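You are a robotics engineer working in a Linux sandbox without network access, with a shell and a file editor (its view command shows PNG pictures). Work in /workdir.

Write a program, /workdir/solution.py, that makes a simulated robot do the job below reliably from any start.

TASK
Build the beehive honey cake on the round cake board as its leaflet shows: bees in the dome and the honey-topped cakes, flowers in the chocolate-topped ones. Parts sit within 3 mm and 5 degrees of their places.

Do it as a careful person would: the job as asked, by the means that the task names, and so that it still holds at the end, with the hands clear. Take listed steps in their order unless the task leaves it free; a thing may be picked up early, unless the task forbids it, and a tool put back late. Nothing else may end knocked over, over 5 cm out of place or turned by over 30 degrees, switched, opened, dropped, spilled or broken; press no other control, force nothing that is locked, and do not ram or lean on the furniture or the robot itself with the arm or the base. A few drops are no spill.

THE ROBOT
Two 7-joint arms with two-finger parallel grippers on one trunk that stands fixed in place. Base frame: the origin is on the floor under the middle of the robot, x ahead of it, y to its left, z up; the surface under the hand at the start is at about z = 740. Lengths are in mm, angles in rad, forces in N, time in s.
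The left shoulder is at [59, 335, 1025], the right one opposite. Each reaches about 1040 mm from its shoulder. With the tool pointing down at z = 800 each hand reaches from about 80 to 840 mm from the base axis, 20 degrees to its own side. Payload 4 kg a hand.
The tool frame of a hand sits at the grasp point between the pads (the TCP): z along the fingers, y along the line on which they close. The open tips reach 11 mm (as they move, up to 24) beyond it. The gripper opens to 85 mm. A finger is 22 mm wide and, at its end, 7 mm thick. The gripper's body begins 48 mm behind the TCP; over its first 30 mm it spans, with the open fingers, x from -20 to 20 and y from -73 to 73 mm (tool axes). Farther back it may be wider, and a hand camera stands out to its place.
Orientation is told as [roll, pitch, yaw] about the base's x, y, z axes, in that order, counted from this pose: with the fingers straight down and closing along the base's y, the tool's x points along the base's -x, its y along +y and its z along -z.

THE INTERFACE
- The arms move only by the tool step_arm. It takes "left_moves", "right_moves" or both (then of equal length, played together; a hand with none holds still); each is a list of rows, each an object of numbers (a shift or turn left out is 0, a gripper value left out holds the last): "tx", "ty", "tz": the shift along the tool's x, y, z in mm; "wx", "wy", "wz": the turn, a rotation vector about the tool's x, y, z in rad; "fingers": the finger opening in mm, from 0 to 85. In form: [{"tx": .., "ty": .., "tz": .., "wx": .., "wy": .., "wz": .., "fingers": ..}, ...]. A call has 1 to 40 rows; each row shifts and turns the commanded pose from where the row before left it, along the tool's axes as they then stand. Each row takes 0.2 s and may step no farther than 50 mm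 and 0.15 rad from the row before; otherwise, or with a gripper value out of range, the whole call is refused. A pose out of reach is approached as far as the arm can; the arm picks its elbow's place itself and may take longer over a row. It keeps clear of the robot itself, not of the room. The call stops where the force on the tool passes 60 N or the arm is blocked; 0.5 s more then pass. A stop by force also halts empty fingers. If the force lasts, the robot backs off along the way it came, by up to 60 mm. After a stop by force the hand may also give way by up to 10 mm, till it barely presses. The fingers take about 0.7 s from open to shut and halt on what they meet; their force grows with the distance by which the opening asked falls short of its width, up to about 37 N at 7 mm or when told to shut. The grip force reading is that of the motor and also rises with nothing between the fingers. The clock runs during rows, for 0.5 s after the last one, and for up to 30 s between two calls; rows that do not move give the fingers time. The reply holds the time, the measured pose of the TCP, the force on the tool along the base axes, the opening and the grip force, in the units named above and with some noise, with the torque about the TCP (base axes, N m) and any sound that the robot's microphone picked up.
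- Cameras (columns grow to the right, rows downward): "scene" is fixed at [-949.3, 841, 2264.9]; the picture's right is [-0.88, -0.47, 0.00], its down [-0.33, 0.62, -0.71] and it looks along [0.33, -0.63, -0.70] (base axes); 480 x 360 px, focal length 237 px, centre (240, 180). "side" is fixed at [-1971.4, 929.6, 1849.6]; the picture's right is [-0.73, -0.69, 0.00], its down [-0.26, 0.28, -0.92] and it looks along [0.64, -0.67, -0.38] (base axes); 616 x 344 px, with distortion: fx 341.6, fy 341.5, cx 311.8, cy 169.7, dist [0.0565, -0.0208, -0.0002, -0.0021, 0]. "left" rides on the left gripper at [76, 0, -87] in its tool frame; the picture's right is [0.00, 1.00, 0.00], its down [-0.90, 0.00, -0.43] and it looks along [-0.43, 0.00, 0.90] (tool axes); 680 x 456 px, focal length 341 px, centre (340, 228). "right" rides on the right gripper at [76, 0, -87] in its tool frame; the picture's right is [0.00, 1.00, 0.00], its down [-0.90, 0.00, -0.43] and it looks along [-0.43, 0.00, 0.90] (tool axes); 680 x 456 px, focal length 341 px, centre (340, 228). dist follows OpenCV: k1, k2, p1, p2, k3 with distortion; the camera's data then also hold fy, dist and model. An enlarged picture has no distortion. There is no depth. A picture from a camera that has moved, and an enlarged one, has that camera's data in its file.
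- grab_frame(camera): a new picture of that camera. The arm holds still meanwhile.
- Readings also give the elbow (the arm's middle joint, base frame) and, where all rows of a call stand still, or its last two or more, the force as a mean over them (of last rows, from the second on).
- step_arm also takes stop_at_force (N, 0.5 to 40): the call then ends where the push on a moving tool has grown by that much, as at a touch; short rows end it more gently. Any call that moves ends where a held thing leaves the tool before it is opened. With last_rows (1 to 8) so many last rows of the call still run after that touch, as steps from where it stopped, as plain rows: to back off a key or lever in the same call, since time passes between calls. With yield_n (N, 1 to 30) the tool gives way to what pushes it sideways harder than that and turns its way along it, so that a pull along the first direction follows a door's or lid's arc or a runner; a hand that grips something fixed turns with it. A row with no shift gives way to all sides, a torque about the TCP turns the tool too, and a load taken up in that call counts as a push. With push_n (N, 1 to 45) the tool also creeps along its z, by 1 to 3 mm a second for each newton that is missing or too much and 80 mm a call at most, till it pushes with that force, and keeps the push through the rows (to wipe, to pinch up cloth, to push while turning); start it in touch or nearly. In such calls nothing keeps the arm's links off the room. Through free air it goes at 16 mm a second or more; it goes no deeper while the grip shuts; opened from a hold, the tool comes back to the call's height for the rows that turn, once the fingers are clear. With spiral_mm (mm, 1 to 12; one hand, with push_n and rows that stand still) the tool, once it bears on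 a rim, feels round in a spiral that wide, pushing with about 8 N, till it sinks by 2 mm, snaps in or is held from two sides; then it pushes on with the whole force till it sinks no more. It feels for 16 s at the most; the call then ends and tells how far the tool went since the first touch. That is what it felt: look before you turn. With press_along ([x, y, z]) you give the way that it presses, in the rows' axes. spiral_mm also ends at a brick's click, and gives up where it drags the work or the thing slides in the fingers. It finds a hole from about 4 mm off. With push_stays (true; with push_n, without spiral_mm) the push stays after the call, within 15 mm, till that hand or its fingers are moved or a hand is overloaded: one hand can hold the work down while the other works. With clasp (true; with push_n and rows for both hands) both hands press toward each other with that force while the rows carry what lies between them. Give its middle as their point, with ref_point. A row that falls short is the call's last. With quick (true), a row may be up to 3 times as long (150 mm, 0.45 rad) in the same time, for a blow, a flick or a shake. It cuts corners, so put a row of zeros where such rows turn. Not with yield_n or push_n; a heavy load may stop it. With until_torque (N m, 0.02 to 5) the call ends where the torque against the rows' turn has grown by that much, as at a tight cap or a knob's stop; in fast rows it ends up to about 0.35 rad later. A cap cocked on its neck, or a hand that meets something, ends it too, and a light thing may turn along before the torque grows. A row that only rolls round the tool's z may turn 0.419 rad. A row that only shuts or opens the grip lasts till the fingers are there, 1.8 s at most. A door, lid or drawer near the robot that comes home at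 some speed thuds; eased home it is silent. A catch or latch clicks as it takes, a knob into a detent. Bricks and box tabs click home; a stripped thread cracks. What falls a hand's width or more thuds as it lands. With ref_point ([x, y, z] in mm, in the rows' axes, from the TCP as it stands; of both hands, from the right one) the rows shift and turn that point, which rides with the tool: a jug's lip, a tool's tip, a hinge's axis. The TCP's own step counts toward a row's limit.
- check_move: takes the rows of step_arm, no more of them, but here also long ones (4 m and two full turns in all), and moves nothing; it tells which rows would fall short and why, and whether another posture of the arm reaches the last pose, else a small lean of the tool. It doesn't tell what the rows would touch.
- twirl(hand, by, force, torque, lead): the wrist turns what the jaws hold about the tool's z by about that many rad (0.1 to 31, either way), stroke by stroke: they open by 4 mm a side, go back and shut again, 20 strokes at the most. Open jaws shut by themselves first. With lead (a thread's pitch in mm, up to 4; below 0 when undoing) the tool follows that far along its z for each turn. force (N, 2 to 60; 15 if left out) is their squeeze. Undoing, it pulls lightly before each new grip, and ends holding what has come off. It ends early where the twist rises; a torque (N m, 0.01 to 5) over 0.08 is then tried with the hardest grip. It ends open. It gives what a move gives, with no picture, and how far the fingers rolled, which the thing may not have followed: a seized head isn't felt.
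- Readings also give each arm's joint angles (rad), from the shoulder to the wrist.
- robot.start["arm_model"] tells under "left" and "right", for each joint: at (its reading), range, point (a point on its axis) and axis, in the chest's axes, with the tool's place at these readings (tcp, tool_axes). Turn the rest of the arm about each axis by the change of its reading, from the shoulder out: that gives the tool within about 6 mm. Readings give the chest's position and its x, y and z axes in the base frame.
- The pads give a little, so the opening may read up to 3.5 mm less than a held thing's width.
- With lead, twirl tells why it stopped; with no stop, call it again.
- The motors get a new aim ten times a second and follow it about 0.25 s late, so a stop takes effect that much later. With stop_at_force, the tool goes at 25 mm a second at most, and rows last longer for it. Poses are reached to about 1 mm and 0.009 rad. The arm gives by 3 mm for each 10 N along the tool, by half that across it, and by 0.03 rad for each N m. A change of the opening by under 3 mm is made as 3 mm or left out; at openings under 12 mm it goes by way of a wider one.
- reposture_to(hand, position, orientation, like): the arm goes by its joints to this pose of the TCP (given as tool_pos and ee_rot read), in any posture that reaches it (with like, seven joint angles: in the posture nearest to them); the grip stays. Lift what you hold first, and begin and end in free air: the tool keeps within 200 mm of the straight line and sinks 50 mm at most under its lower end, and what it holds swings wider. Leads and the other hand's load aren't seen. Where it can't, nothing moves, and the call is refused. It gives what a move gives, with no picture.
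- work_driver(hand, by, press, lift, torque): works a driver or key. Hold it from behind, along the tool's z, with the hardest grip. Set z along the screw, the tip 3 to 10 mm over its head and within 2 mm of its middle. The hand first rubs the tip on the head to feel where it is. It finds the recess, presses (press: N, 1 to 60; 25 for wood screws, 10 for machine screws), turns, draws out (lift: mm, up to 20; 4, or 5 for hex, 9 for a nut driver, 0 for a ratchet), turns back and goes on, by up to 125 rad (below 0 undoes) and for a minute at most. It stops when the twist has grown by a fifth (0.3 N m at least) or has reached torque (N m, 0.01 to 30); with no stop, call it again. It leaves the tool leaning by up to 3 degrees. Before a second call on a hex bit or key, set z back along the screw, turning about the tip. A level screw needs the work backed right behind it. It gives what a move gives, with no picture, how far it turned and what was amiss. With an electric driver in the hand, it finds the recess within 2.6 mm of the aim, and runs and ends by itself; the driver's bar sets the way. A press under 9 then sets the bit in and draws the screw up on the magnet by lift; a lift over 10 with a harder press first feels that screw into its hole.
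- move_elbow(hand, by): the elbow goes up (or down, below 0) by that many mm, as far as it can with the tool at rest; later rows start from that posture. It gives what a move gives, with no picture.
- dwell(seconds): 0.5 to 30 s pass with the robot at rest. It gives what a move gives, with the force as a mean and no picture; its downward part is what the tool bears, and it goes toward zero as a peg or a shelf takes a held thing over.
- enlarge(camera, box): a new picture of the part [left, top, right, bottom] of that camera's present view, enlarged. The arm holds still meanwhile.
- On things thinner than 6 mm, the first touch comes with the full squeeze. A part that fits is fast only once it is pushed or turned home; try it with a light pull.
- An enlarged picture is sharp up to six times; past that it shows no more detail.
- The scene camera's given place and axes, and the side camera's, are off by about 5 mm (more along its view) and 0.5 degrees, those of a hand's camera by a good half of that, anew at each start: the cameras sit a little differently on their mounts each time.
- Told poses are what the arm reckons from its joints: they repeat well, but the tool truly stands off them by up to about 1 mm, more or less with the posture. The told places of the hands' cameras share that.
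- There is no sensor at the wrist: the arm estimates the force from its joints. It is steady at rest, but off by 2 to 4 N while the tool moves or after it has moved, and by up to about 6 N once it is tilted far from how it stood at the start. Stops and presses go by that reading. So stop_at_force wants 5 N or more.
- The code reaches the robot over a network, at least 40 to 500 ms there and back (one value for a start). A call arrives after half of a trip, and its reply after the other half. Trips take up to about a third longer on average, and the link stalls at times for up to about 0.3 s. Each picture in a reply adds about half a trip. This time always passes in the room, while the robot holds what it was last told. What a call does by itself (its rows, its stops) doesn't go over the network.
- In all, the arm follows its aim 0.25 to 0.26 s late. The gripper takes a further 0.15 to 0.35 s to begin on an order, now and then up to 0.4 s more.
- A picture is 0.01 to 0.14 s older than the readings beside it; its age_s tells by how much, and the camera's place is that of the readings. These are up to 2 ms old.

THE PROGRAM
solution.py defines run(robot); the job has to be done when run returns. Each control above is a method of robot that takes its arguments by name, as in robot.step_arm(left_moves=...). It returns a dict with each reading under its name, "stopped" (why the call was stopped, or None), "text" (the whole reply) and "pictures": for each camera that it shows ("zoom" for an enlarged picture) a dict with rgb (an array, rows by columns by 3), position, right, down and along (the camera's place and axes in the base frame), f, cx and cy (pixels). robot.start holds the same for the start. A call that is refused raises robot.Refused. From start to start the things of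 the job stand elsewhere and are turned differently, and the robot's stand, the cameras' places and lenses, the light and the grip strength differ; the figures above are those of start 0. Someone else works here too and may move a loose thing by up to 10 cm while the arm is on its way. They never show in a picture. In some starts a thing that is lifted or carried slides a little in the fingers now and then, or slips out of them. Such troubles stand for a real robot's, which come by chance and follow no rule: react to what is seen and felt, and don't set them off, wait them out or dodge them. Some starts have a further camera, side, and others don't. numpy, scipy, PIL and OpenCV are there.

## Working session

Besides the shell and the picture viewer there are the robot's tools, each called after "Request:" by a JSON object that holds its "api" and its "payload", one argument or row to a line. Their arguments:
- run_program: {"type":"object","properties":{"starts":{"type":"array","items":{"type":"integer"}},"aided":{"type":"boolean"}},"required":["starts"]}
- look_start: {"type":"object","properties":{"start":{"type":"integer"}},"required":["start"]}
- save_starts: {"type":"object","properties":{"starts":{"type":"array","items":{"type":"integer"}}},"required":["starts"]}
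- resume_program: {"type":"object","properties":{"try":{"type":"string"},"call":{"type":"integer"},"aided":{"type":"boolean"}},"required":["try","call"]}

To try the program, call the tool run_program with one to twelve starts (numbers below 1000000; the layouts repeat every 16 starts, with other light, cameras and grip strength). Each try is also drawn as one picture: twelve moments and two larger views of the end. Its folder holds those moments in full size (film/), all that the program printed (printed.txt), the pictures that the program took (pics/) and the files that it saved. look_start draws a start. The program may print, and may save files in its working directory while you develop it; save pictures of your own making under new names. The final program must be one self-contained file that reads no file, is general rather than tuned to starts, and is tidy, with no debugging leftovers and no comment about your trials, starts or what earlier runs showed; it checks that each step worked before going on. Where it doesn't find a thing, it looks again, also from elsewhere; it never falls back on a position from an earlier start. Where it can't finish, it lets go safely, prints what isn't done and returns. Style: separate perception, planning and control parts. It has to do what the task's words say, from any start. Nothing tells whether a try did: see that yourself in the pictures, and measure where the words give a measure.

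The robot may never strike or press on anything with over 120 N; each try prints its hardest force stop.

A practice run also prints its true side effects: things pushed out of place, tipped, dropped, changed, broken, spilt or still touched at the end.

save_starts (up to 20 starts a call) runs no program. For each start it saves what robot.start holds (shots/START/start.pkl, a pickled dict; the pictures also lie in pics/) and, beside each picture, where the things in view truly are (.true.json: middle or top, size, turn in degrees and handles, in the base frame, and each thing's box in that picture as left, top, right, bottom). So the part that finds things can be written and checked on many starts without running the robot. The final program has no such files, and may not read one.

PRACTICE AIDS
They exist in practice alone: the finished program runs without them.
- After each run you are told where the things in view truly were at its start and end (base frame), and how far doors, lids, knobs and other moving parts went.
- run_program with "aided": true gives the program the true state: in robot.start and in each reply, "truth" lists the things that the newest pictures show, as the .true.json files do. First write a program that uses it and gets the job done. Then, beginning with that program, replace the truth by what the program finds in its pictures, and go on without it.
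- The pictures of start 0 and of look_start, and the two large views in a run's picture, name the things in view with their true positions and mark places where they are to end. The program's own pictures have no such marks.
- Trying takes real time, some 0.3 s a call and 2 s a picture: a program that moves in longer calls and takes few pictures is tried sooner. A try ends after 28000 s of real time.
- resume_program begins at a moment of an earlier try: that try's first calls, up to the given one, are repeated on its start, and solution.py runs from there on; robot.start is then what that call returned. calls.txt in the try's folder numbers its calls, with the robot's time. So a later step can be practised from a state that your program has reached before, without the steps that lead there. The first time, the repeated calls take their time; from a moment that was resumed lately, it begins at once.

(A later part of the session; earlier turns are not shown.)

```bash
cd /workdir; cat src/25_detect.py src/27_track.py
```

```text
LIKELY, SURE, EXACT = 0.48, 0.7, 0.85        # grades of a fit's quality
CELL = 12.0                                  # grain of the map of what else stands on the table


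def resting(kind):
    """The stiffness of a guess at a thing that rests on a known surface."""
    tilt = 0.06 if kind.tip else 0.003
    return slack((5, 5, 0.5), (tilt, tilt, 0.3 if kind.shows_yaw else 1e-3))


def unbound(kind, pose):
    """The stiffness of a guess at a thing that may lean on anything."""
    return slack((8, 8, 8), (0.3, 0.3, 0.3 if kind.shows_yaw else 1e-3), pose[:3, :3])


def settled(kind, pose, z):
    """A measured pose made to rest at that height, and level if a cake's, where it nearly does."""
    if not -3.5 < pose[2, 3] - z < 2 or not kind.tip and tilt_of(pose) > 2 * DEGREE:
        return pose
    return frame((*pose[:2, 3], z), pose[:3, :3] if kind.tip else spin(yaw_of(pose) * Z))


def at_hand(pose):
    """Whether a pose is over the part of the table that the arms reach."""
    return flat_distance(pose[:3, 3], (400, 0)) < 760


def overlap(first, second):
    """Whether two things would take up the same room."""
    return any(one.kind.shape.distance(one.pose, other.hull.mean(0)) < 2
               for one, other in ((first, second), (second, first)))


def overhead(view, tone, z, grain):
    """One tone of the view laid out on a level grid: its origin, the tone and what is seen."""
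    size = int(2.6 * (view.eye[2] - z) / grain)
    origin = np.array([*(view.eye[:2] - size * grain / 2), z])
    to_picture = view.lens @ view.pose[:3, :3].T @ np.c_[grain * X, grain * Y, origin - view.eye]
    blur = max(0.3, 0.6 * grain * view.focal / (view.eye[2] - z))
    laid, seen = (cv2.warpPerspective(image, to_picture, (size, size),
                                      flags=cv2.WARP_INVERSE_MAP | cv2.INTER_LINEAR)
                  for image in (cv2.GaussianBlur(view.tones[..., tone], (0, 0), blur), view.clear))
    return origin, laid / TONE_STEPS[tone], cv2.erode(seen, np.ones((5, 5), np.uint8))


def spot(view, kind, floor):
    """Where the view shows something like the kind's cue: (score, level pose on the floor)."""
    grain, cue = np.clip(kind.radius / 16, 2, 5), kind.cue
    origin, tone, seen = overhead(view, cue.tone, floor + cue.centre[2], grain)
    slopes = np.dstack(np.gradient(np.float32(tone), axis=(1, 0)))
    slopes *= (seen / (np.hypot(slopes[..., 0], slopes[..., 1]) + 0.2))[..., None]
    points, tangents, falling, _ = cue.outline(1e4 * Z)
    normals = np.cross(tangents, Z)
    normals *= np.sign((normals * falling).sum(1, keepdims=True)) / len(points)
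    half = int(norm(points[:, :2], axis=1).max() / grain) + 2
    yaws, scores = around(90)[:45] if kind is RACK else [0.0], []
    for yaw in yaws:
        stencil = np.zeros((2 * half + 1, 2 * half + 1, 2), np.float32)
        turn = spin(yaw * Z).T[:, :2]
        columns, rows = (points @ turn / grain + half).round().astype(int).T
        np.add.at(stencil, (rows, columns), -normals @ turn)
        scores.append(sum(cv2.filter2D(slopes[..., i], -1, stencil[..., i]) for i in (0, 1)))
    score, best = np.max(scores, axis=0), np.argmax(scores, axis=0)
    peaks = (score > 0.25) & (score == cv2.dilate(score, np.ones((half + 3,) * 2)))
    return [(score[row, column], level((*(origin[:2] + grain * np.array([column, row])), floor),
                                       yaws[best[row, column]]))
            for row, column in np.argwhere(peaks)]


def coloured_like(view, kind, place):
    """Whether the inside of the kind's cue at this place has the colour of its kind."""
    if kind not in PARTS:
        return True
    radii = np.linspace(kind.bore + 2, 0.8 * kind.radius, 4)
    inside = apply(place, lathe(*((radius, kind.cue.centre[2]) for radius in radii), sides=16))
    red, green, blue = np.log(sample(view.rgb, view.project(inside)[None])[0] / view.grey).T
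    if kind is FLOWER:
        return np.mean((red - green > 0.08) & (green - blue < 0.06)) > 0.2
    if kind is BEE:
        return np.mean((red - green < 0.25) & (green - blue > 0.2)) > 0.2
    if kind is CHOCOLATE:
        return np.mean((red - green > 0.08) & (red - blue < 0.75) & (red < 0.25)) > 0.5
    if kind in LAYERS:
        return np.mean((red - green < 0.2) & (abs(red - blue - 0.17) < 0.33) & (green > -0.2)) > 0.7
    return np.mean((red - green > 0.1) & (green - blue > 0.2) & (red > -0.1)) > 0.6


def fit_cue(view, views, kind, place, known):
    """Fits a kind's shape where one view shows its cue, then to the nearest views."""
    middle, poses = apply(place, kind.cue.centre), [place @ rest for rest in kind.rests]
    if kind.tip:
        poses = [frame(view.at_height(middle, pose[2, 3]), pose[:3, :3]) for pose in poses]
    guess = Thing(kind, poses[0])
    fit = locate(view.screened(guess, known), kind.shape, poses, 4 + kind.radius / 12,
                 resting(kind), keep=3 if kind.tip else 1)
    if fit.quality < LIKELY - 0.1 or fit.seen < 0.5:
        return fit._replace(quality=0.0)
    views = (other.screened(guess, known) for other in
             sorted(views, key=lambda other: norm(other.eye - middle) / other.focal))
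    views = list(itertools.islice(
        (other for other in views if other.trace(kind.shape, fit.pose)[4] > 0.5), 4))
    fit = refine(views or [view], kind.shape, fit.pose, resting(kind), radii=(3, 2, 1.5))
    z = min((pose[2, 3] for pose in poses), key=lambda z: abs(z - fit.pose[2, 3]))
    return fit._replace(pose=settled(kind, fit.pose, z))


def detect(views, kinds, known=(), floor=TABLE):
    """The things of these kinds that rest on the floor, besides the known ones, and no more of
    a kind than the kit has."""
    rated, sure = [], list(known)

    def fits_among(thing, things):
        return (sum(other.kind is thing.kind for other in things) < thing.kind.count
                and not any(overlap(thing, other) for other in things))

    for kind in kinds:
        cues = [(score, place, view) for view in views for score, place in spot(view, kind, floor)
                if at_hand(place)]
        tried = []
        for _, place, view in sorted(cues, key=lambda cue: -cue[0]):
            if (len(tried) < 3 * kind.count + 4 and coloured_like(view, kind, place)
                    and sum(norm(place[:3, 3] - other) < 15 for other in tried) < 2
                    and fits_among(Thing(kind, place @ kind.rests[0]), sure)):
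                tried.append(place[:3, 3])
                fit = fit_cue(view, views, kind, place, sure)
                rated.append((fit.quality, Thing(kind, fit.pose)))
                if fit.quality > SURE and fits_among(rated[-1][1], sure):
                    sure.append(rated[-1][1])
    found = []
    for quality, thing in sorted(rated, key=lambda entry: -entry[0] - entry[1].kind.radius / 400):
        if quality > LIKELY and fits_among(thing, [*known, *found]):
            found.append(thing)
    return found


def stereo_points(first, second, things):
    """Points on whatever two monochrome views, a short step to the picture's right apart, show
    besides the known things."""
    if apply(inv(first.pose), second.eye)[0] < 0:
        first, second = second, first
    right = unit(second.eye - first.eye)
    down = unit(np.cross(first.pose[:3, 2], right))
    axes, span = np.c_[right, down, np.cross(right, down)], 128
    lens = first.lens + span * np.outer(X, Z)
    layers = []
    for view in (first, second):
        open_part = view.clear.copy()
        for thing in things:
            if (view.pixel_size(thing.hull) * view.focal > 20).all():
                view.blank(open_part, thing.hull)
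        to_picture = view.lens @ view.pose[:3, :3].T @ axes @ inv(lens)
        open_part = cv2.erode(open_part, np.ones((13, 13), np.uint8), borderValue=0)
        layers.append([cv2.warpPerspective(image, to_picture, tuple(view.size + (span, 0)),
                                           flags=cv2.WARP_INVERSE_MAP | cv2.INTER_LINEAR)
                       for image in (view.tones, open_part)])
    (left_grey, left_open), (right_grey, right_open) = layers
    matcher = cv2.StereoSGBM_create(0, span, 7, P1=400, P2=2400, disp12MaxDiff=1,
                                    uniquenessRatio=15, speckleWindowSize=150, speckleRange=1)
    disparity = matcher.compute(left_grey, right_grey) / 16
    edgy = abs(cv2.Sobel(cv2.blur(left_grey, (3, 3)), cv2.CV_32F, 1, 0)) > 40
    rows, columns = np.nonzero(edgy & (left_open > 0) & (disparity > 8))
    shifts = disparity[rows, columns]
    matches = (columns - shifts).round().astype(int)
    alike = abs(left_grey[rows, columns].astype(int) - right_grey[rows, matches]) < 25
    rays = np.c_[columns, rows, np.ones(len(rows))] @ (axes @ inv(lens)).T
    points = first.eye + rays * (first.focal * norm(second.eye - first.eye) / shifts)[:, None]
    points = points[alike & (right_open[rows, matches] > 0) & (points[:, 2] > TABLE + CELL / 2)]
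    for thing in things:
        points = thing.disown(points)
    return points


def pillars(points):
    """The tops of upright pillars, one to a cell of the table, that cover those of the points
    that are well attested."""
    cells, members, counts = np.unique(np.floor((points - TABLE * Z) / CELL + 0.5), axis=0,
                                       return_inverse=True, return_counts=True)
    middles = np.stack([np.bincount(members.ravel(), values) / counts for values in points.T], -1)
    attested = np.nonzero(counts >= 6)[0][::-1]
    return middles[attested[np.unique(cells[attested, :2], axis=0, return_index=True)[1]]]


def leeway(thing):
    """The stiffness of a guess at a known thing, by what it rests on."""
    if not thing.in_hole:
        return resting(thing.kind)
    return slack((0.7, 0.7, 0.5), (0.015, 0.015, 0.3), lever=thing.base.top - thing.position)


def credible(fit, thing):
    """Whether a fit is good enough to be the thing. Little shows of a laden board, and a thing
    that may lie anyhow has to fit better than one that is seated."""
    loose = not (thing.in_hole or thing.base and not thing.kind.tip)
    return fit.seen > 0.15 and fit.quality > LIKELY + (-0.1 if thing.kind is BOARD else 0.1 * loose)


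def likeliest(fits, margin=0.06):
    """The best of fits that come in the order of their likelihood: a later one has to be better
    by the margin, and none is asked for after an exact one."""
    best = None
    for fit in fits:
        if not best or fit.quality > best.quality + margin:
            best = fit
        if best.quality > EXACT:
            break
    return best


def track(view, thing, things, earlier=()):
    """Fits a thing that still rests as it did, near where it is believed to be, in this view and
    any earlier ones that agree with it. Gives None if it isn't there."""
    kind, view, guess, tied = thing.kind, view.screened(thing, things), thing.pose, leeway(thing)

    def fits():
        yield refine([view], kind.shape, guess, tied)
        if not earlier:
            turns = kind.shows_yaw and kind in PARTS
            poses = [frame(thing.position, spin(yaw * Z) @ guess[:3, :3])
                     for yaw in around(24)[:24 // kind.folds + 1 if turns else 1]]
            yield locate(view, kind.shape, poses, 10, tied, keep=3)

    fit = likeliest(fits())
    if not credible(fit, thing):
        return None
    if earlier:
        joint = (refine([view, *earlier], kind.shape, pose, tied, (1.5, 1.2, 0.8, 0.7))
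                 for pose in (guess, fit.pose))
        fit = likeliest([likeliest(joint, 0), fit], 0.12)
        fit = fit._replace(pose=shifted(fit.pose, (guess - fit.pose)[2, 3] * Z))
    return fit._replace(pose=settled(kind, fit.pose, guess[2, 3]))


def has_shifted(view, thing, things, limit):
    """Whether the view takes in the spot where a thing is believed to be, and plainly shows the
    thing farther off it than the limit."""
    there = refine([view.screened(thing, things)], thing.kind.shape, thing.pose, leeway(thing))
    fit = there.seen > 0.17 and track(view, thing, things)
    return fit and fit.quality > SURE and flat_distance(fit.pose[:3, 3], thing.position) > limit


def shows_no_hole(view, kind, pose):
    """Whether the view shows a blank face where a small cake in this pose would have its hole."""
    face = apply(pose, lathe(*((radius, kind.height - 0.5) for radius in range(1, 7)), sides=12))
    return (kind.tumbles and unit(view.eye - face[0]) @ pose[:3, 2] > 0.2 and view.shows(face).all()
            and np.log(sample(view.tones, view.project(face)[None])[..., BRIGHT]).std() < 0.1)


def any_lie(view, kind, point):
    """The best fit of a thing whose middle is near the point, however it leans."""
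    spacing, most = (0.5, 2.7) if kind.tip else (0.2, 0.7)
    tilts = [*np.arange(0, most, spacing), *((TAU / 4, TAU / 2) if kind.tumbles else ())]
    spins = around(round(12 / kind.folds)) / kind.folds if kind.shows_yaw else [0]
    turns = [spin(way * Z) @ spin(tilt * Y) @ spin((yaw - way * (not kind.tumbles)) * Z)
             for tilt in tilts for way in around(max(1, round(TAU * np.sin(tilt) / spacing)))
             for yaw in spins]
    poses = [frame(point - turn @ kind.middle, turn) for turn in turns]
    loose = slack((8,) * 3, (0.3,) * 3)
    fit = locate(view, kind.shape, poses, 8 + kind.radius / 3, loose, keep=8)
    if kind is not BEE:
        return fit
    rolled = [fit.pose @ frame(rotation=spin(roll * X)) for roll in around(24)]
    return likeliest([fit, locate(view, kind.shape, rolled, 3, loose, keep=4)], 0)


def triangulate(first, second, kind, pose):
    """The fit to both views of a thing that the first shows in this pose, at any distance."""
    along, across = (unit(pose[:3, 3] - view.eye) for view in (first, second))
    rough = locate(second, kind.shape, [pose], 15, slack((0.3,) * 3, (0.01,) * 3),
                   plane=unit(across - along * (along @ across)))
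    fit = refine([first, second], kind.shape, rough.pose, unbound(kind, pose),
                 (4, 3, 2, 1.5, 1, 0.7))
    return fit._replace(quality=fit.quality * min(1, 2 * fit.seen))


def examine(views, thing, things):
    """Fits a thing near where it is believed to be, however it lies, to two views from different
    sides; one that bears a load can only have slid. Gives None if it isn't there."""
    kind, views = thing.kind, [view.screened(thing, things) for view in views]
    laden = any(other.base is thing and not other.lost for other in things)

    def fits():
        for view in views:
            rough = track(view, thing, things) or thing
            fit = refine(views, kind.shape, rough.pose, leeway(thing))
            yield fit._replace(pose=settled(kind, fit.pose, thing.pose[2, 3]))
        if kind is not BOARD and not laden:
            yield triangulate(*views, kind, thing.pose)
            for first, second in (views, views[::-1]):
                lie = any_lie(first, kind, apply(thing.pose, kind.middle))
                yield triangulate(first, second, kind, lie.pose)

    fit = likeliest(fits())
    if any(shows_no_hole(view, kind, fit.pose) for view in views):
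        fit = triangulate(*views, kind, upended(kind, fit.pose))
    return fit if credible(fit, thing) else None


def colour_marks(view, kind, others):
    """Pixels at which the view shows a small part's colour where the other things don't account
    for it, or a bee's stripes; the plainest first."""
    red, green, blue = np.moveaxis(np.log(view.rgb / view.grey), -1, 0)
    span = max(2.0, 0.52 * kind.radius * view.focal / (view.eye[2] - TABLE))
    if kind is BEE:
        marks = np.float32((green - blue > 0.45) & (red - green < 0.34) & (green > 0))
        stripe = np.ones((int(span) | 1,) * 2)
        bridged = cv2.morphologyEx(marks * np.exp(green), cv2.MORPH_CLOSE, stripe)
        for other in others:
            if other.kind in PARTS:
                view.blank(marks, other.hull + 4 * unit(other.hull - other.hull.mean(0)))
        marks += 4 * np.maximum(0.75 * bridged - np.exp(green), 0)
    elif kind is FLOWER:
        marks = np.float32((red - green > 0.1) & (green - blue < -0.02) & (red > 0.3))
    else:
        marks = np.float32((red - green > 0.1) & (green - blue > 0.3) & (red > -0.1))
    for other in others:
        if other.kind is kind or kind.tumbles and other.kind is not BOARD:
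            view.blank(marks, other.hull)
    marks = cv2.GaussianBlur(marks * view.clear, (0, 0), span)
    marks -= 1.5 * cv2.GaussianBlur(marks, (0, 0), 3 * span)
    peaks = (marks > 0.05) & (marks == cv2.dilate(marks, np.ones((int(5 * span),) * 2)))
    return np.argwhere(peaks)[np.argsort(-marks[peaks]), ::-1]


def standing_sightings(view, thing, others):
    """Poses in which the view may show a thing upright, on the table or on another thing."""
    kind = thing.kind
    below = [other for other in others
             if kind is not BOARD and not other.kind.tip and view.shows(other.hull).any()]
    for floor in sorted({TABLE, *(round(other.top[2]) for other in below)}):
        bases = [other for other in below if round(other.top[2]) == floor]
        known = [other for other in others if other.top[2] > floor + 8 or other.kind is kind]
        for found in detect([view], [kind], known, floor):
            if not bases or any(flat_distance(base.position, found.position) < base.kind.radius
                                for base in bases):
                yield found.pose if kind.shows_yaw else level(found.position, yaw_of(thing.pose))


def sightings(view, thing, others):
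    """Poses near which the view may show a lost thing, however it has fallen."""
    kind = thing.kind
    if not kind.tip:
        yield from standing_sightings(view, thing, others)
    if kind.tip or kind.tumbles:
        for ray in view.rays(colour_marks(view, kind, others)[:3]):
            line = view.at_height(view.eye + ray, np.arange(TABLE + 160, TABLE, -2)[:, None])
            landed = [other.kind.shape.distance(other.pose, line) < (7 if kind.tip else 19)
                      for other in others]
            landed.append(line[:, 2] < TABLE + {BEE: 9, DOME: 11}.get(kind, 21))
            point = line[np.argmax(np.any(landed, axis=0))]
            fit = Fit(level(point), 1, 1) if kind.tip else any_lie(view, kind, point)
            if fit.quality > SURE:
                yield fit.pose


def track_held(view, kind, held):
    """The fit, in the tool frame, of a part last held at that pose; None if it isn't seen.
    Only a part that has plainly moved is sought where it may have slid to."""
    soft = not (kind.tip or kind.held_inside)
    width = max(2 * kind.radius, np.ptp(kind.shape.cloud @ held[1, :3]))
    share = np.clip(view.gap / width, 0.8, 1) if soft else 1
    shape, pose = kind.shape.pinched(inv(held), share), view.tool @ held
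    pivot = view.tool @ frame(held[:3, 3] if kind.tip else (fingertip(view.gap) - 10) * Z)
    stiffness = slack((1.5, 0.3, 0.3), (0.02, 0.06, 0.03), pivot[:3, :3], (pivot - pose)[:3, 3])
    if not kind.shows_yaw:
        stiffness = stiffness + slack((1e3,) * 3, (1e3, 1e3, 1e-3), pose[:3, :3])
    fit = refine([view], shape, pose, stiffness, (3, 2.5, 1.5, 1.0, 0.7, 0.7))
    stayed = within((2, 5 * DEGREE), kind, fit.pose, pose)
    if fit.quality < (EXACT if not stayed else SURE + 0.1 if kind.tip else SURE - 0.1):
        slid = [shifted(pivot @ frame(rotation=spin(turn * Y)) @ inv(pivot) @ pose, -sink * Z)
                for sink in (0, 3, 6) for turn in np.arange(-5, 6) * (0.25 if kind.tip else 0.1)]
        other = locate(view, shape, slid, 8, stiffness / 9, keep=4)
        if deviation(kind, other.pose, pose)[0] < 12:
            fit = likeliest([fit, other])
    return fit._replace(pose=inv(view.tool) @ fit.pose) if fit.quality > LIKELY else None


def doorway_darkness(view, ring):
    """For each degree round a ring, how much duller its side is there than to either side of
    it, as at the doorway; NaN where the view doesn't show that."""
    ways = heading(around(360))
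    side = ring.position + 59 * ways + np.linspace(6, 11, 6)[:, None, None] * Z
    orange = sample(view.tones, view.project(side))[..., ORANGE].mean(0) / view.grey
    shown = ((unit(view.eye - side[3]) * ways).sum(1) > 0.17) & view.shows(side[3])
    orange = np.where(shown, orange, np.nan)
    before, door, after = (np.mean([np.roll(orange, -step) for step in range(*span)], axis=0)
                           for span in ((-15, -8), (-8, 9), (9, 16)))
    return ((before + after) / 2 - door) / (np.maximum(before, after) + 0.05)
```

```bash
cd /workdir; cat src/40_control.py src/30_arm_model.py; for f in dev/pm.py dev/p2c.py dev/seq.py; do echo "# $f"; cat $f; done; ls runs/064_start512 ; cat runs/064_start512/printed.txt; cat runs/064_start513/printed.txt
```

```text
# ======================================================================================
# Control
# ======================================================================================

TOUCH = 7.0                  # force at which a careful move stops
LEAST_GRIP = 0.5             # grip force below which nothing is between the fingers
SAFE_GRIP = 0.7              # grip force that holds any of the parts
SOFT_GRIP = 5.0              # grip force that a cake bears
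SPREAD = 4.0                 # how far the fingers open beyond the width of a hole that they hold
LAST_STEPS = np.array([6.1, 3.05, 0])    # the fingers make no shorter ones


class Mishap(Exception):
    """Something did not go as planned; the job looks again and plans anew."""


class Lost(Mishap):
    """A thing isn't where it was believed to be, and is marked to be searched for."""

    def __init__(self, thing):
        super().__init__(f"the {thing.kind.name} isn't where it was")
        thing.lost = True


class Arm:
    """One arm with its gripper and camera. Both arms share one dict of the latest readings."""

    def __init__(self, robot, side, readings):
        self.robot, self.side, self.readings = robot, side, readings
        chest = frame(readings["chest position"], np.array(readings["chest axes"]).T)
        self.linkage = Linkage(readings["arm_model"][side], chest)
        self.home = self.linkage.forward(self.linkage.home)[0]
        self.aim = self.pose
        self.camera = Camera(robot.grab_frame(camera=side)["pictures"][side], self.pose)

    def read(self, name):
        return np.array(self.readings[f"{self.side}_{name}"], float)

    @property
    def pose(self):
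        turn = Rotation.from_euler("xyz", self.read("ee_rot")).as_matrix()
        return frame(self.read("tool_pos"), turn @ POINTING_DOWN)

    @property
    def joints(self):
        return self.read("joint angles")

    @property
    def gap(self):
        return float(self.read("finger_gap"))

    @property
    def pinching(self):
        return self.read("grip_force") > LEAST_GRIP

    @property
    def at_home(self):
        return norm(self.aim[:3, 3] - self.home[:3, 3]) < 20

    def call(self, control, **arguments):
        try:
            reply = getattr(self.robot, control)(**arguments)
        except self.robot.Refused as refusal:
            self.aim = self.pose
            raise Mishap(f"a move was refused: {refusal}") from refusal
        self.readings.update(reply)
        if reply["stopped"] or "commanded pose is now" in reply["text"]:
            self.aim = self.pose
            raise Mishap((reply["stopped"] or "the arm fell short").split(";")[0])

    def follow(self, poses, gap=None, **options):
        """Moves through the poses, one a row, and lets the arm come to rest. Rows are relative,
        so the aim is then drawn half way to where the arm is; the next move makes up for that."""
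        rows = []
        for pose in poses:
            step, self.aim = inv(self.aim) @ pose, pose
            rows.append(dict(zip(("tx", "ty", "tz", "wx", "wy", "wz"),
                                 map(float, (*step[:3, 3], *spin_vector(step))))))
        rows += [{}, {}]
        if gap is not None:
            rows[0]["fingers"] = float(min(gap, FULL_GAP))
        for first in range(0, len(rows), 40):
            self.call("step_arm", **{f"{self.side}_moves": rows[first:first + 40]}, **options)
        self.aim = shifted(self.aim, self.offset(self.aim) / 2)

    def offset(self, goal):
        """How the fingertips stand off their place at that pose."""
        return apply(self.pose, fingertip(0) * Z) - apply(goal, fingertip(0) * Z)

    def move(self, goal, stride=12.0):
        self.follow(glide(self.aim, goal, stride))

    def align(self, goal, within):
        """Creeps up to a pose nearby until the fingertips are that close to it sideways."""
        for _ in range(3):
            if (norm(self.offset(goal)[:2]) > within or abs(self.offset(goal)[2]) > 2
                    or norm(spin_vector(inv(goal) @ self.aim)) > 0.01):
                self.move(goal)

    def lower_to(self, z):
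        """Goes straight down, the last stretch slowly, and stops at any touch."""
        goal = shifted(self.aim, (z - self.aim[2, 3]) * Z)
        near = shifted(goal, min(6, self.aim[2, 3] - z) * Z)
        self.follow(glide(self.aim, near, 3.5) + glide(near, goal, 2.1), stop_at_force=TOUCH)

    def rise(self, height):
        near = shifted(self.aim, 8 * Z)
        self.follow(glide(self.aim, near, 4.1) + glide(near, shifted(self.aim, height * Z), 15))

    def set_gap(self, *gaps):
        """Goes through these openings, and to the last one again if the call is cut short."""
        rows = [{"fingers": float(np.clip(gap, 0, FULL_GAP))} for gap in gaps]
        for asked in (rows, rows[-1:]):
            with suppress(Mishap):
                return self.call("step_arm", **{f"{self.side}_moves": asked})

    def spread(self, width):
        """Opens in short steps, so as to meet the wall of a hole gently, and presses on it."""
        self.set_gap(*(width + SPREAD - LAST_STEPS))

    def pinch(self, gap):
        """Closes on a hard thing, in short steps, to that opening and then farther until the
        grip is safe. Tells whether something is held."""
        for farther in np.arange(0, 3.1, 0.3):
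            self.set_gap(*(gap - farther + LAST_STEPS))
            if self.read("grip_force") > SAFE_GRIP:
                break
        return self.pinching

    def cradle(self, gap):
        """Like pinch, for a soft thing. Jaws that are held up short of the opening asked press
        hard, so each try starts clear of the thing and closes in one step."""
        for farther in (0, 0, 0.6, 1.3, 2.1, 3.1):
            self.set_gap(gap + LAST_STEPS[0], gap - farther)
            if SAFE_GRIP < self.steady_grip() < SOFT_GRIP:
                break
        return self.pinching

    def steady_grip(self):
        """The grip force once two readings in a row agree."""
        forces = []
        while len(forces) < 2 or len(forces) < 5 and np.ptp(forces[-2:]) > 1.2:
            with suppress(Mishap):
                self.call("step_arm", **{f"{self.side}_moves": [{}]})
            forces.append(self.read("grip_force"))
        return np.mean(forces[-2:])

    def go_home(self):
        """Goes by the joints to the resting posture; the hand has to be in free air."""
        if abs(self.joints - self.linkage.home).max() > 0.3 or not self.at_home:
            angles = Rotation.from_matrix(self.home[:3, :3] @ POINTING_DOWN).as_euler("xyz")
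            self.call("reposture_to", hand=self.side, position=self.home[:3, 3].tolist(),
                      orientation=angles.tolist(), like=self.linkage.home.tolist())
            self.aim = self.home

    def look(self, points=None, margin=12.0):
        """A new view: the whole picture, or the part that shows these points."""
        if points is None:
            picture = self.robot.grab_frame(camera=self.side)["pictures"][self.side]
        else:
            box = self.camera.box_around(self.pose, points, margin)
            picture = self.robot.enlarge(camera=self.side, box=box)["pictures"]["zoom"]
        return View(picture, self.camera, self.pose, self.gap)

    def look_at_pads(self):
        return [self.look(apply(self.pose, pad.vertices), 5) for pad in pad_shape(self.gap).pieces]


# ======================================================================================
# Planning
# ======================================================================================


class Linkage:
    """An arm's joints and links, from the robot's own model of them."""

    home = np.array([-0.65, 0.12, 0, 1.72, 0, 1.3, 0])   # at rest to the side, the elbow up

    def __init__(self, model, chest):
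        self.zero, self.limits = np.array(model["at"]), np.array(model["range"])
        self.points, self.axes = apply(chest, model["point"]), unit(model["axis"]) @ chest[:3, :3].T
        self.tool = chest @ frame(model["tcp"], np.array(model["tool_axes"]).T)
        self.shoulder = self.points[1]
        chain = np.vstack([self.points[[1, 3, 5]], self.tool[:3, 3]])
        self.upper, self.fore, self.hand = norm(np.diff(chain, axis=0), axis=1)

    def forward(self, joints):
        """The tool's pose at these joint angles, and the Jacobian (m and rad)."""
        moved, axes, points = np.eye(4), [], []
        for axis, point, angle in zip(self.axes, self.points, joints - self.zero):
            axes.append(moved[:3, :3] @ axis)
            points.append(apply(moved, point))
            turn = spin(angle * axis)
            moved = moved @ frame(point - turn @ point, turn)
        tool = moved @ self.tool
        return tool, np.c_[np.cross(axes, tool[:3, 3] - points) / 1000, axes].T

    def follow(self, joints, poses, margin):
        """The joint angles after the tool has passed these poses, or None if a joint would
        come nearer to its limit than the margin."""
        margin = min(margin, self.play(joints) - 0.05)
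        for pose in poses:
            before = joints
            for _ in range(2):
                tool, rates = self.forward(joints)
                error = np.r_[(pose[:3, 3] - tool[:3, 3]) / 1000, spin_vector(pose @ inv(tool))]
                damped = rates @ rates.T + 1e-5 * np.eye(6)
                joints = joints + rates.T @ np.linalg.solve(damped, error)
            if self.play(joints) < margin or norm(joints - before) > 1:
                return None
        return joints

    def play(self, joints):
        """How far the joints are from their limits, and the elbow and the wrist from straight."""
        return min(*(joints - self.limits[:, 0]), *(self.limits[:, 1] - joints),
                   joints[3] - 0.1, joints[5] - 0.05)

    def strain(self, tools):
        """How awkward these tool poses are with the elbow up: 0 at ease, infinite out of reach."""
        span = tools[..., :3, 3] - self.hand * tools[..., :3, 2] - self.shoulder
        length, along = norm(span, axis=-1, keepdims=True), unit(span)
        foot = (self.upper ** 2 - self.fore ** 2 + length ** 2) / (2 * length)
        up = unit(Z - along * along[..., 2:])
        elbow = foot * along + up * np.sqrt(np.maximum(self.upper ** 2 - foot ** 2, 0))
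        forearm = unit(span - elbow)
        x, y, z = np.einsum("...i,...ij->j...", forearm, tools[..., :3, :3])
        hinges = (unit(np.cross(forearm, tools[..., :3, 2])) * np.cross(up, along)).sum(-1)
        stretch = length[..., 0] / (self.upper + self.fore)
        terms = [(stretch, (0.4, 0.5, 0.9, 0.96, 0.982), (1.5, 0, 0, 0.5, 1.5)),
                 (np.arctan2(np.hypot(x, y), z), (0.3, 0.7, 1.6, 1.85), (1.5, 0, 0, 1.5)),
                 (abs(np.arctan2(y, x)), (0, 2.0, 2.7), (0, 0.2, 1.5)),
                 (hinges, (-0.7, 0, 1.01), (1, 0, 0)),
                 (span[..., 0], (130, 200, 1000), (1, 0, 0))]
        return sum(np.interp(*term, left=np.inf, right=np.inf) for term in terms)


# dev/pm.py
import sys,cv2,glob,numpy as np
cols=int(sys.argv[1]);ims=[];w=1360//cols
for a in sys.argv[2:]:
    if 'start' in a: run=a;continue
    lo,hi=map(int,(a.split('-')*2)[:2]) if '-' in a else (int(a),)*2
    for i in range(lo,hi+1):
        for p in glob.glob(f'runs/{run}/pics/{i:03d}_*.png'):
            im=cv2.resize(cv2.imread(p),(w,w*2//3),interpolation=cv2.INTER_AREA);cv2.putText(im,f'{run[-3:]}:{i}',(3,16),0,.5,(0,255,0),2);ims.append(im)
ims+=[0*ims[0]]*(-len(ims)%cols)
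cv2.imwrite('view/a.png',np.vstack([np.hstack(ims[i:i+cols]) for i in range(0,len(ims),cols)]))
# dev/p2c.py
# python3 dev/p2c.py RUN pic... : the call numbers of pictures
import sys,glob,os
run=sys.argv[1];P=sorted(int(os.path.basename(p).split('_')[0]) for p in glob.glob(f'runs/{run}/pics/*.png'));P=[p for p in P if p]
C=[l.split() for l in open(f'runs/{run}/calls.txt')];K=[c for c in C if c[3] in('enlarge','grab_frame')]
print(len(P),len(K),[(int(a),K[P.index(int(a))][:2]) for a in sys.argv[2:]])
# dev/seq.py
# python3 dev/seq.py RUN c0 c1 : calls in short; pictures with their camera's place
import sys,glob,os,json
run=sys.argv[1];P=sorted((int(os.path.basename(p).split('_')[0]),p) for p in glob.glob(f'runs/{run}/pics/*.json'));P=iter([p for p in P if p[0]])
t0=0;o=[]
for l in open(f'runs/{run}/calls.txt'):
    n,t,_,w=l.split()[:4];n=int(n);t=float(t);p=next(P) if w in('enlarge','grab_frame') else None
    if int(sys.argv[2])<=n<=int(sys.argv[3]):
        o.append('[c%d p%d %d,%d]'%(n,p[0],*json.load(open(p[1]))['position'][:2]) if p else '%.1f'%(t-t0)+('R' if w[0]=='r' else ''))
    t0=t
print(' '.join(o))
calls.txt
film
film.png
pics
printed.txt
solution.py
doorway layer: the doorway layer isn't where it was
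honey-topped cake: stopped in row 6 (left hand): the held thing left the tool
sugar bee: the sugar bee isn't where it was
sugar bee: the sugar bee isn't where it was
Not in place: 1 x honey-topped cake, 1 x chocolate-topped cake, 2 x sugar bee, 3 x sugar flower
sugar flower: stopped in row 3 (left hand): the held thing left the tool
sugar flower: the sugar flower isn't where it was
sugar flower: the arm has no free way
sugar flower: the arm has no free way
sugar flower: the arm has no free way
sugar flower: the arm has no free way
sugar flower: the sugar flower isn't where it was
Not in place: 1 x sugar flower
```

```bash
cd /workdir; export OMP_NUM_THREADS=1; wc -l runs/064_start51[23]/calls.txt; ls runs/064_start512/pics | grep png | tr '\n' ' ' | cut -c1-3000 | sed 's/_zoom.png/z/g; s/_left.png/L/g; s/_right.png/R/g'; echo; ls runs/064_start512/pics | grep png | tail -70| tr '\n' ' ' | sed 's/_zoom.png/z/g; s/_left.png/L/g; s/_right.png/R/g'; head -3 runs/064_start512/calls.txt; grep -n -i "stop" runs/064_start512/calls.txt | head
```

```text
  751 runs/064_start512/calls.txt
  929 runs/064_start513/calls.txt
 1680 total
000L 000R 000_scene.png 000_side.png 001R 002L 003z 004z 007z 008z 009z 011z 014z 015z 018R 020R 022R 025R 027R 029R 032R 034R 036R 038R 041R 043R 045R 047R 050R 052R 056L 058L 061L 063L 065L 068L 070L 072L 075L 077L 079L 082L 084L 086L 089L 091L 095z 099z 101z 104z 107z 110z 112L 115z 117z 120z 122z 124z 129z 131z 134z 138z 141z 143z 145z 150z 152z 154z 158z 161z 163z 167z 170z 172z 176z 178z 181z 186z 188z 190z 195z 198z 201z 209z 212z 218z 220z 222z 231z 233z 241z 243z 245z 252z 254z 256z 261z 265z 267z 275z 277z 281z 283z 285z 293z 295z 297z 304z 307z 314z 318z 320z 327z 329z 337z 339z 341z 349z 351z 356z 358z 360z 369z 371z 376z 380z 382z 390z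 392z 396z 398z 400z 410z 412z 416z 419z 421z 428z 430z 434z 438z 440z 447z 449z 453z 455z 457z 465z 467z 472z 474z 476z 480z 482z 484z 491z 493z 495z 497L 499z 501z 505z 507z 514z 516z 520z 523z 525z 530z 532z 539z 543z 545z 553z 555z 559z 563z 565z 570z 573z 577z 579z 581z 587z 589z 593z 595z 597z 604z 606z 610z 613z 615z 620z 622z 626z 628z 631z 633z 635z 642z 644z 648z 653z 655z 662z 664z 668z 673z 675z 682z 684z 688z 691z 693z 700z 703z 709z 712z 714z 721z 723z 728z 732z 734z 741z 743z 747z 750z 752_

555z 559z 563z 565z 570z 573z 577z 579z 581z 587z 589z 593z 595z 597z 604z 606z 610z 613z 615z 620z 622z 626z 628z 631z 633z 635z 642z 644z 648z 653z 655z 662z 664z 668z 673z 675z 682z 684z 688z 691z 693z 700z 703z 709z 712z 714z 721z 723z 728z 732z 734z 741z 743z 747z 750z 752z 760z 762z 766z 770z 772z 779z 781z 788z 791z 793z 800z 803z 805z 809z 1 0.1 s grab_frame
2 0.2 s grab_frame
3 0.3 s enlarge
```

```bash
cd /workdir; export OMP_NUM_THREADS=1; python3 dev/pm.py 8 064_start512 553-760; python3 dev/seq.py 064_start512 500 751
```

```text
1.6 1.9 5.9 [c503 p553 729,89] 1.6 [c505 p555 730,91] 3.0 1.0 2.0 [c509 p559 731,91] 5.3 2.6R 6.8 [c513 p563 646,-444] 1.7 [c515 p565 644,-445] 2.5 1.4 2.0 3.5 [c520 p570 702,-87] 1.6 [c522 p573 703,-88] 2.7 1.1 2.0 [c526 p577 703,-88] 6.7 [c528 p579 645,-219] 1.7 [c530 p581 644,-220] 1.3 2.4 1.4 1.9 5.6 [c536 p587 661,-44] 1.9 [c538 p589 662,-44] 1.9 1.2 1.9 [c542 p593 662,-44] 3.5 [c544 p595 705,17] 1.7 [c546 p597 706,17] 2.7 1.4 1.3 2.0 3.0 [c552 p604 650,58] 1.7 [c554 p606 652,55] 2.7 1.2 2.0 [c558 p610 652,56] 5.7 6.3 [c561 p613 730,90] 1.7 [c563 p615 730,90] 2.7 1.5 2.0 5.1 [c568 p620 472,15] 1.6 [c570 p622 472,15] 2.6 1.2 2.0 [c574 p626 472,14] 4.0 [c576 p628 457,185] 5.2 [c578 p631 400,88] 22.4 [c580 p633 754,187] 1.5 [c582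 p635 754,186] 3.0 1.8 0.7 0.8 2.0 5.0 [c589 p642 707,-140] 1.8 [c591 p644 708,-141] 1.8 1.0 2.0 [c595 p648 708,-141] 9.6 2.7R 9.9 [c599 p653 782,52] 1.4 [c601 p655 782,52] 3.1 1.5 0.8 0.8 1.9 4.8 [c608 p662 425,-122] 1.8 [c610 p664 429,-121] 1.8 1.0 2.0 [c614 p668 429,-121] 9.2 2.0R 12.0 [c618 p673 720,-74] 1.5 [c620 p675 720,-72] 3.0 1.4 0.7 0.8 2.0 4.4 [c627 p682 417,224] 1.8 [c629 p684 418,224] 1.8 1.2 1.9 [c633 p688 418,224] 9.0 12.3 [c636 p691 419,224] 1.4 [c638 p693 419,225] 3.1 1.5 0.8 0.8 2.0 4.3 [c645 p700 735,-100] 1.8 [c647 p703 733,-99] 1.3 1.2 1.7 1.2 2.0 [c653 p709 733,-101] 8.1 12.1 [c656 p712 734,-101] 1.4 [c658 p714 734,-102] 3.0 1.4 0.7 0.8 2.0 4.4 [c665 p721 418,223] 1.9 [c667 p723 417,223] 1.3 1.7 1.2 2.0 [c672 p728 417,224] 9.1 13.2 [c675 p732 419,225] 1.5 [c677 p734 419,225] 3.0 1.4 0.8 0.8 1.9 4.4 [c684 p741 733,-100] 1.8 [c686 p743 733,-100] 2.0 1.2 2.0 [c690 p747 733,-100] 8.0 11.7 [c693 p750 734,-102] 1.4 [c695 p752 734,-102] 3.0 2.2 0.8 0.7 0.8 2.1 4.4 [c703 p760 418,225] 1.9 [c705 p762 417,224] 2.0 1.2 2.0 [c709 p766 419,224] 9.2 12.3 [c712 p770 419,225] 1.5 [c714 p772 419,225] 3.0 1.4 0.8 0.7 2.0 4.4 [c721 p779 734,-99] 1.8 [c723 p781 735,-101] 1.2 1.2 1.1 1.8 1.2 1.9 [c730 p788 733,-100] 8.0 11.6 [c733 p791 733,-101] 1.5 [c735 p793 733,-101] 3.1 2.1 0.8 0.8 0.7 2.0 [c742 p800 734,-101] 4.5 [c744 p803 418,223] 1.8 [c746 p805 418,222] 1.8 1.4 2.0 [c750 p809 417,223] 8.8
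```

View /workdir/view/a.png

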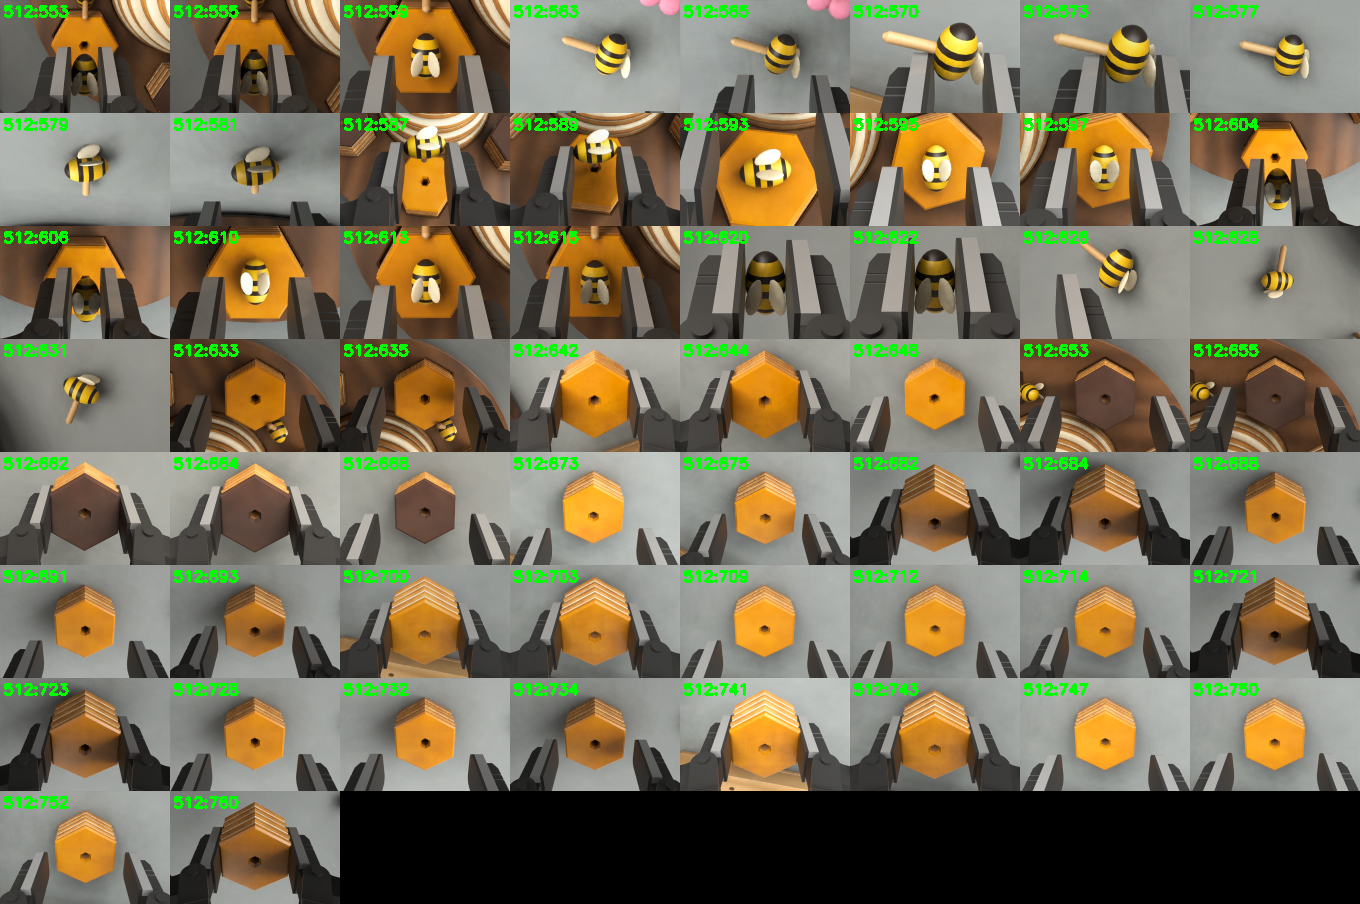

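```bash
cd /workdir; export OMP_NUM_THREADS=1; python3 dev/pm.py 6 064_start512 440-553; python3 dev/seq.py 064_start512 400 503
```

```text
2.0 3.6 [c402 p447 707,100] 1.7 [c404 p449 706,97] 2.7 1.2 1.9 [c408 p453 706,96] 4.6 [c410 p455 699,-188] 1.6 [c412 p457 699,-188] 2.5 1.5 1.6 1.6 1.9 5.9 [c419 p465 590,265] 1.8 [c421 p467 591,264] 1.3 2.0 1.1 2.0 [c426 p472 590,264] 5.2 [c428 p474 625,138] 1.7 [c430 p476 624,139] 2.5 1.2 1.9 [c434 p480 624,139] 4.9 [c436 p482 730,90] 1.7 [c438 p484 730,90] 1.7 1.1 2.6 1.4 1.9 [c444 p491 731,75] 4.2 [c446 p493 725,210] 3.3 [c448 p495 667,109] 15.9 [c450 p497 726,143] 4.9 [c452 p499 733,167] 6.5 [c454 p501 671,72] 12.2 8.1 [c457 p505 707,-193] 1.6 [c459 p507 714,-192] 2.5 1.4 1.7 1.6 2.0 4.7 [c466 p514 632,-30] 1.6 [c468 p516 633,-29] 2.5 1.1 2.0 [c472 p520 633,-30] 9.1 [c474 p523 638,-219] 1.6 [c476 p525 638,-220] 2.4 1.2 2.0 3.9 [c481 p530 533,164] 2.0 [c483 p532 533,164] 1.3 1.2 1.1 2.0 1.2 1.9 [c490 p539 532,165] 5.7 3.6R 4.0 [c494 p543 610,174] 1.6 [c496 p545 609,175] 1.2 2.6 1.4 1.6 1.9 5.9 [c503 p553 729,89]
```

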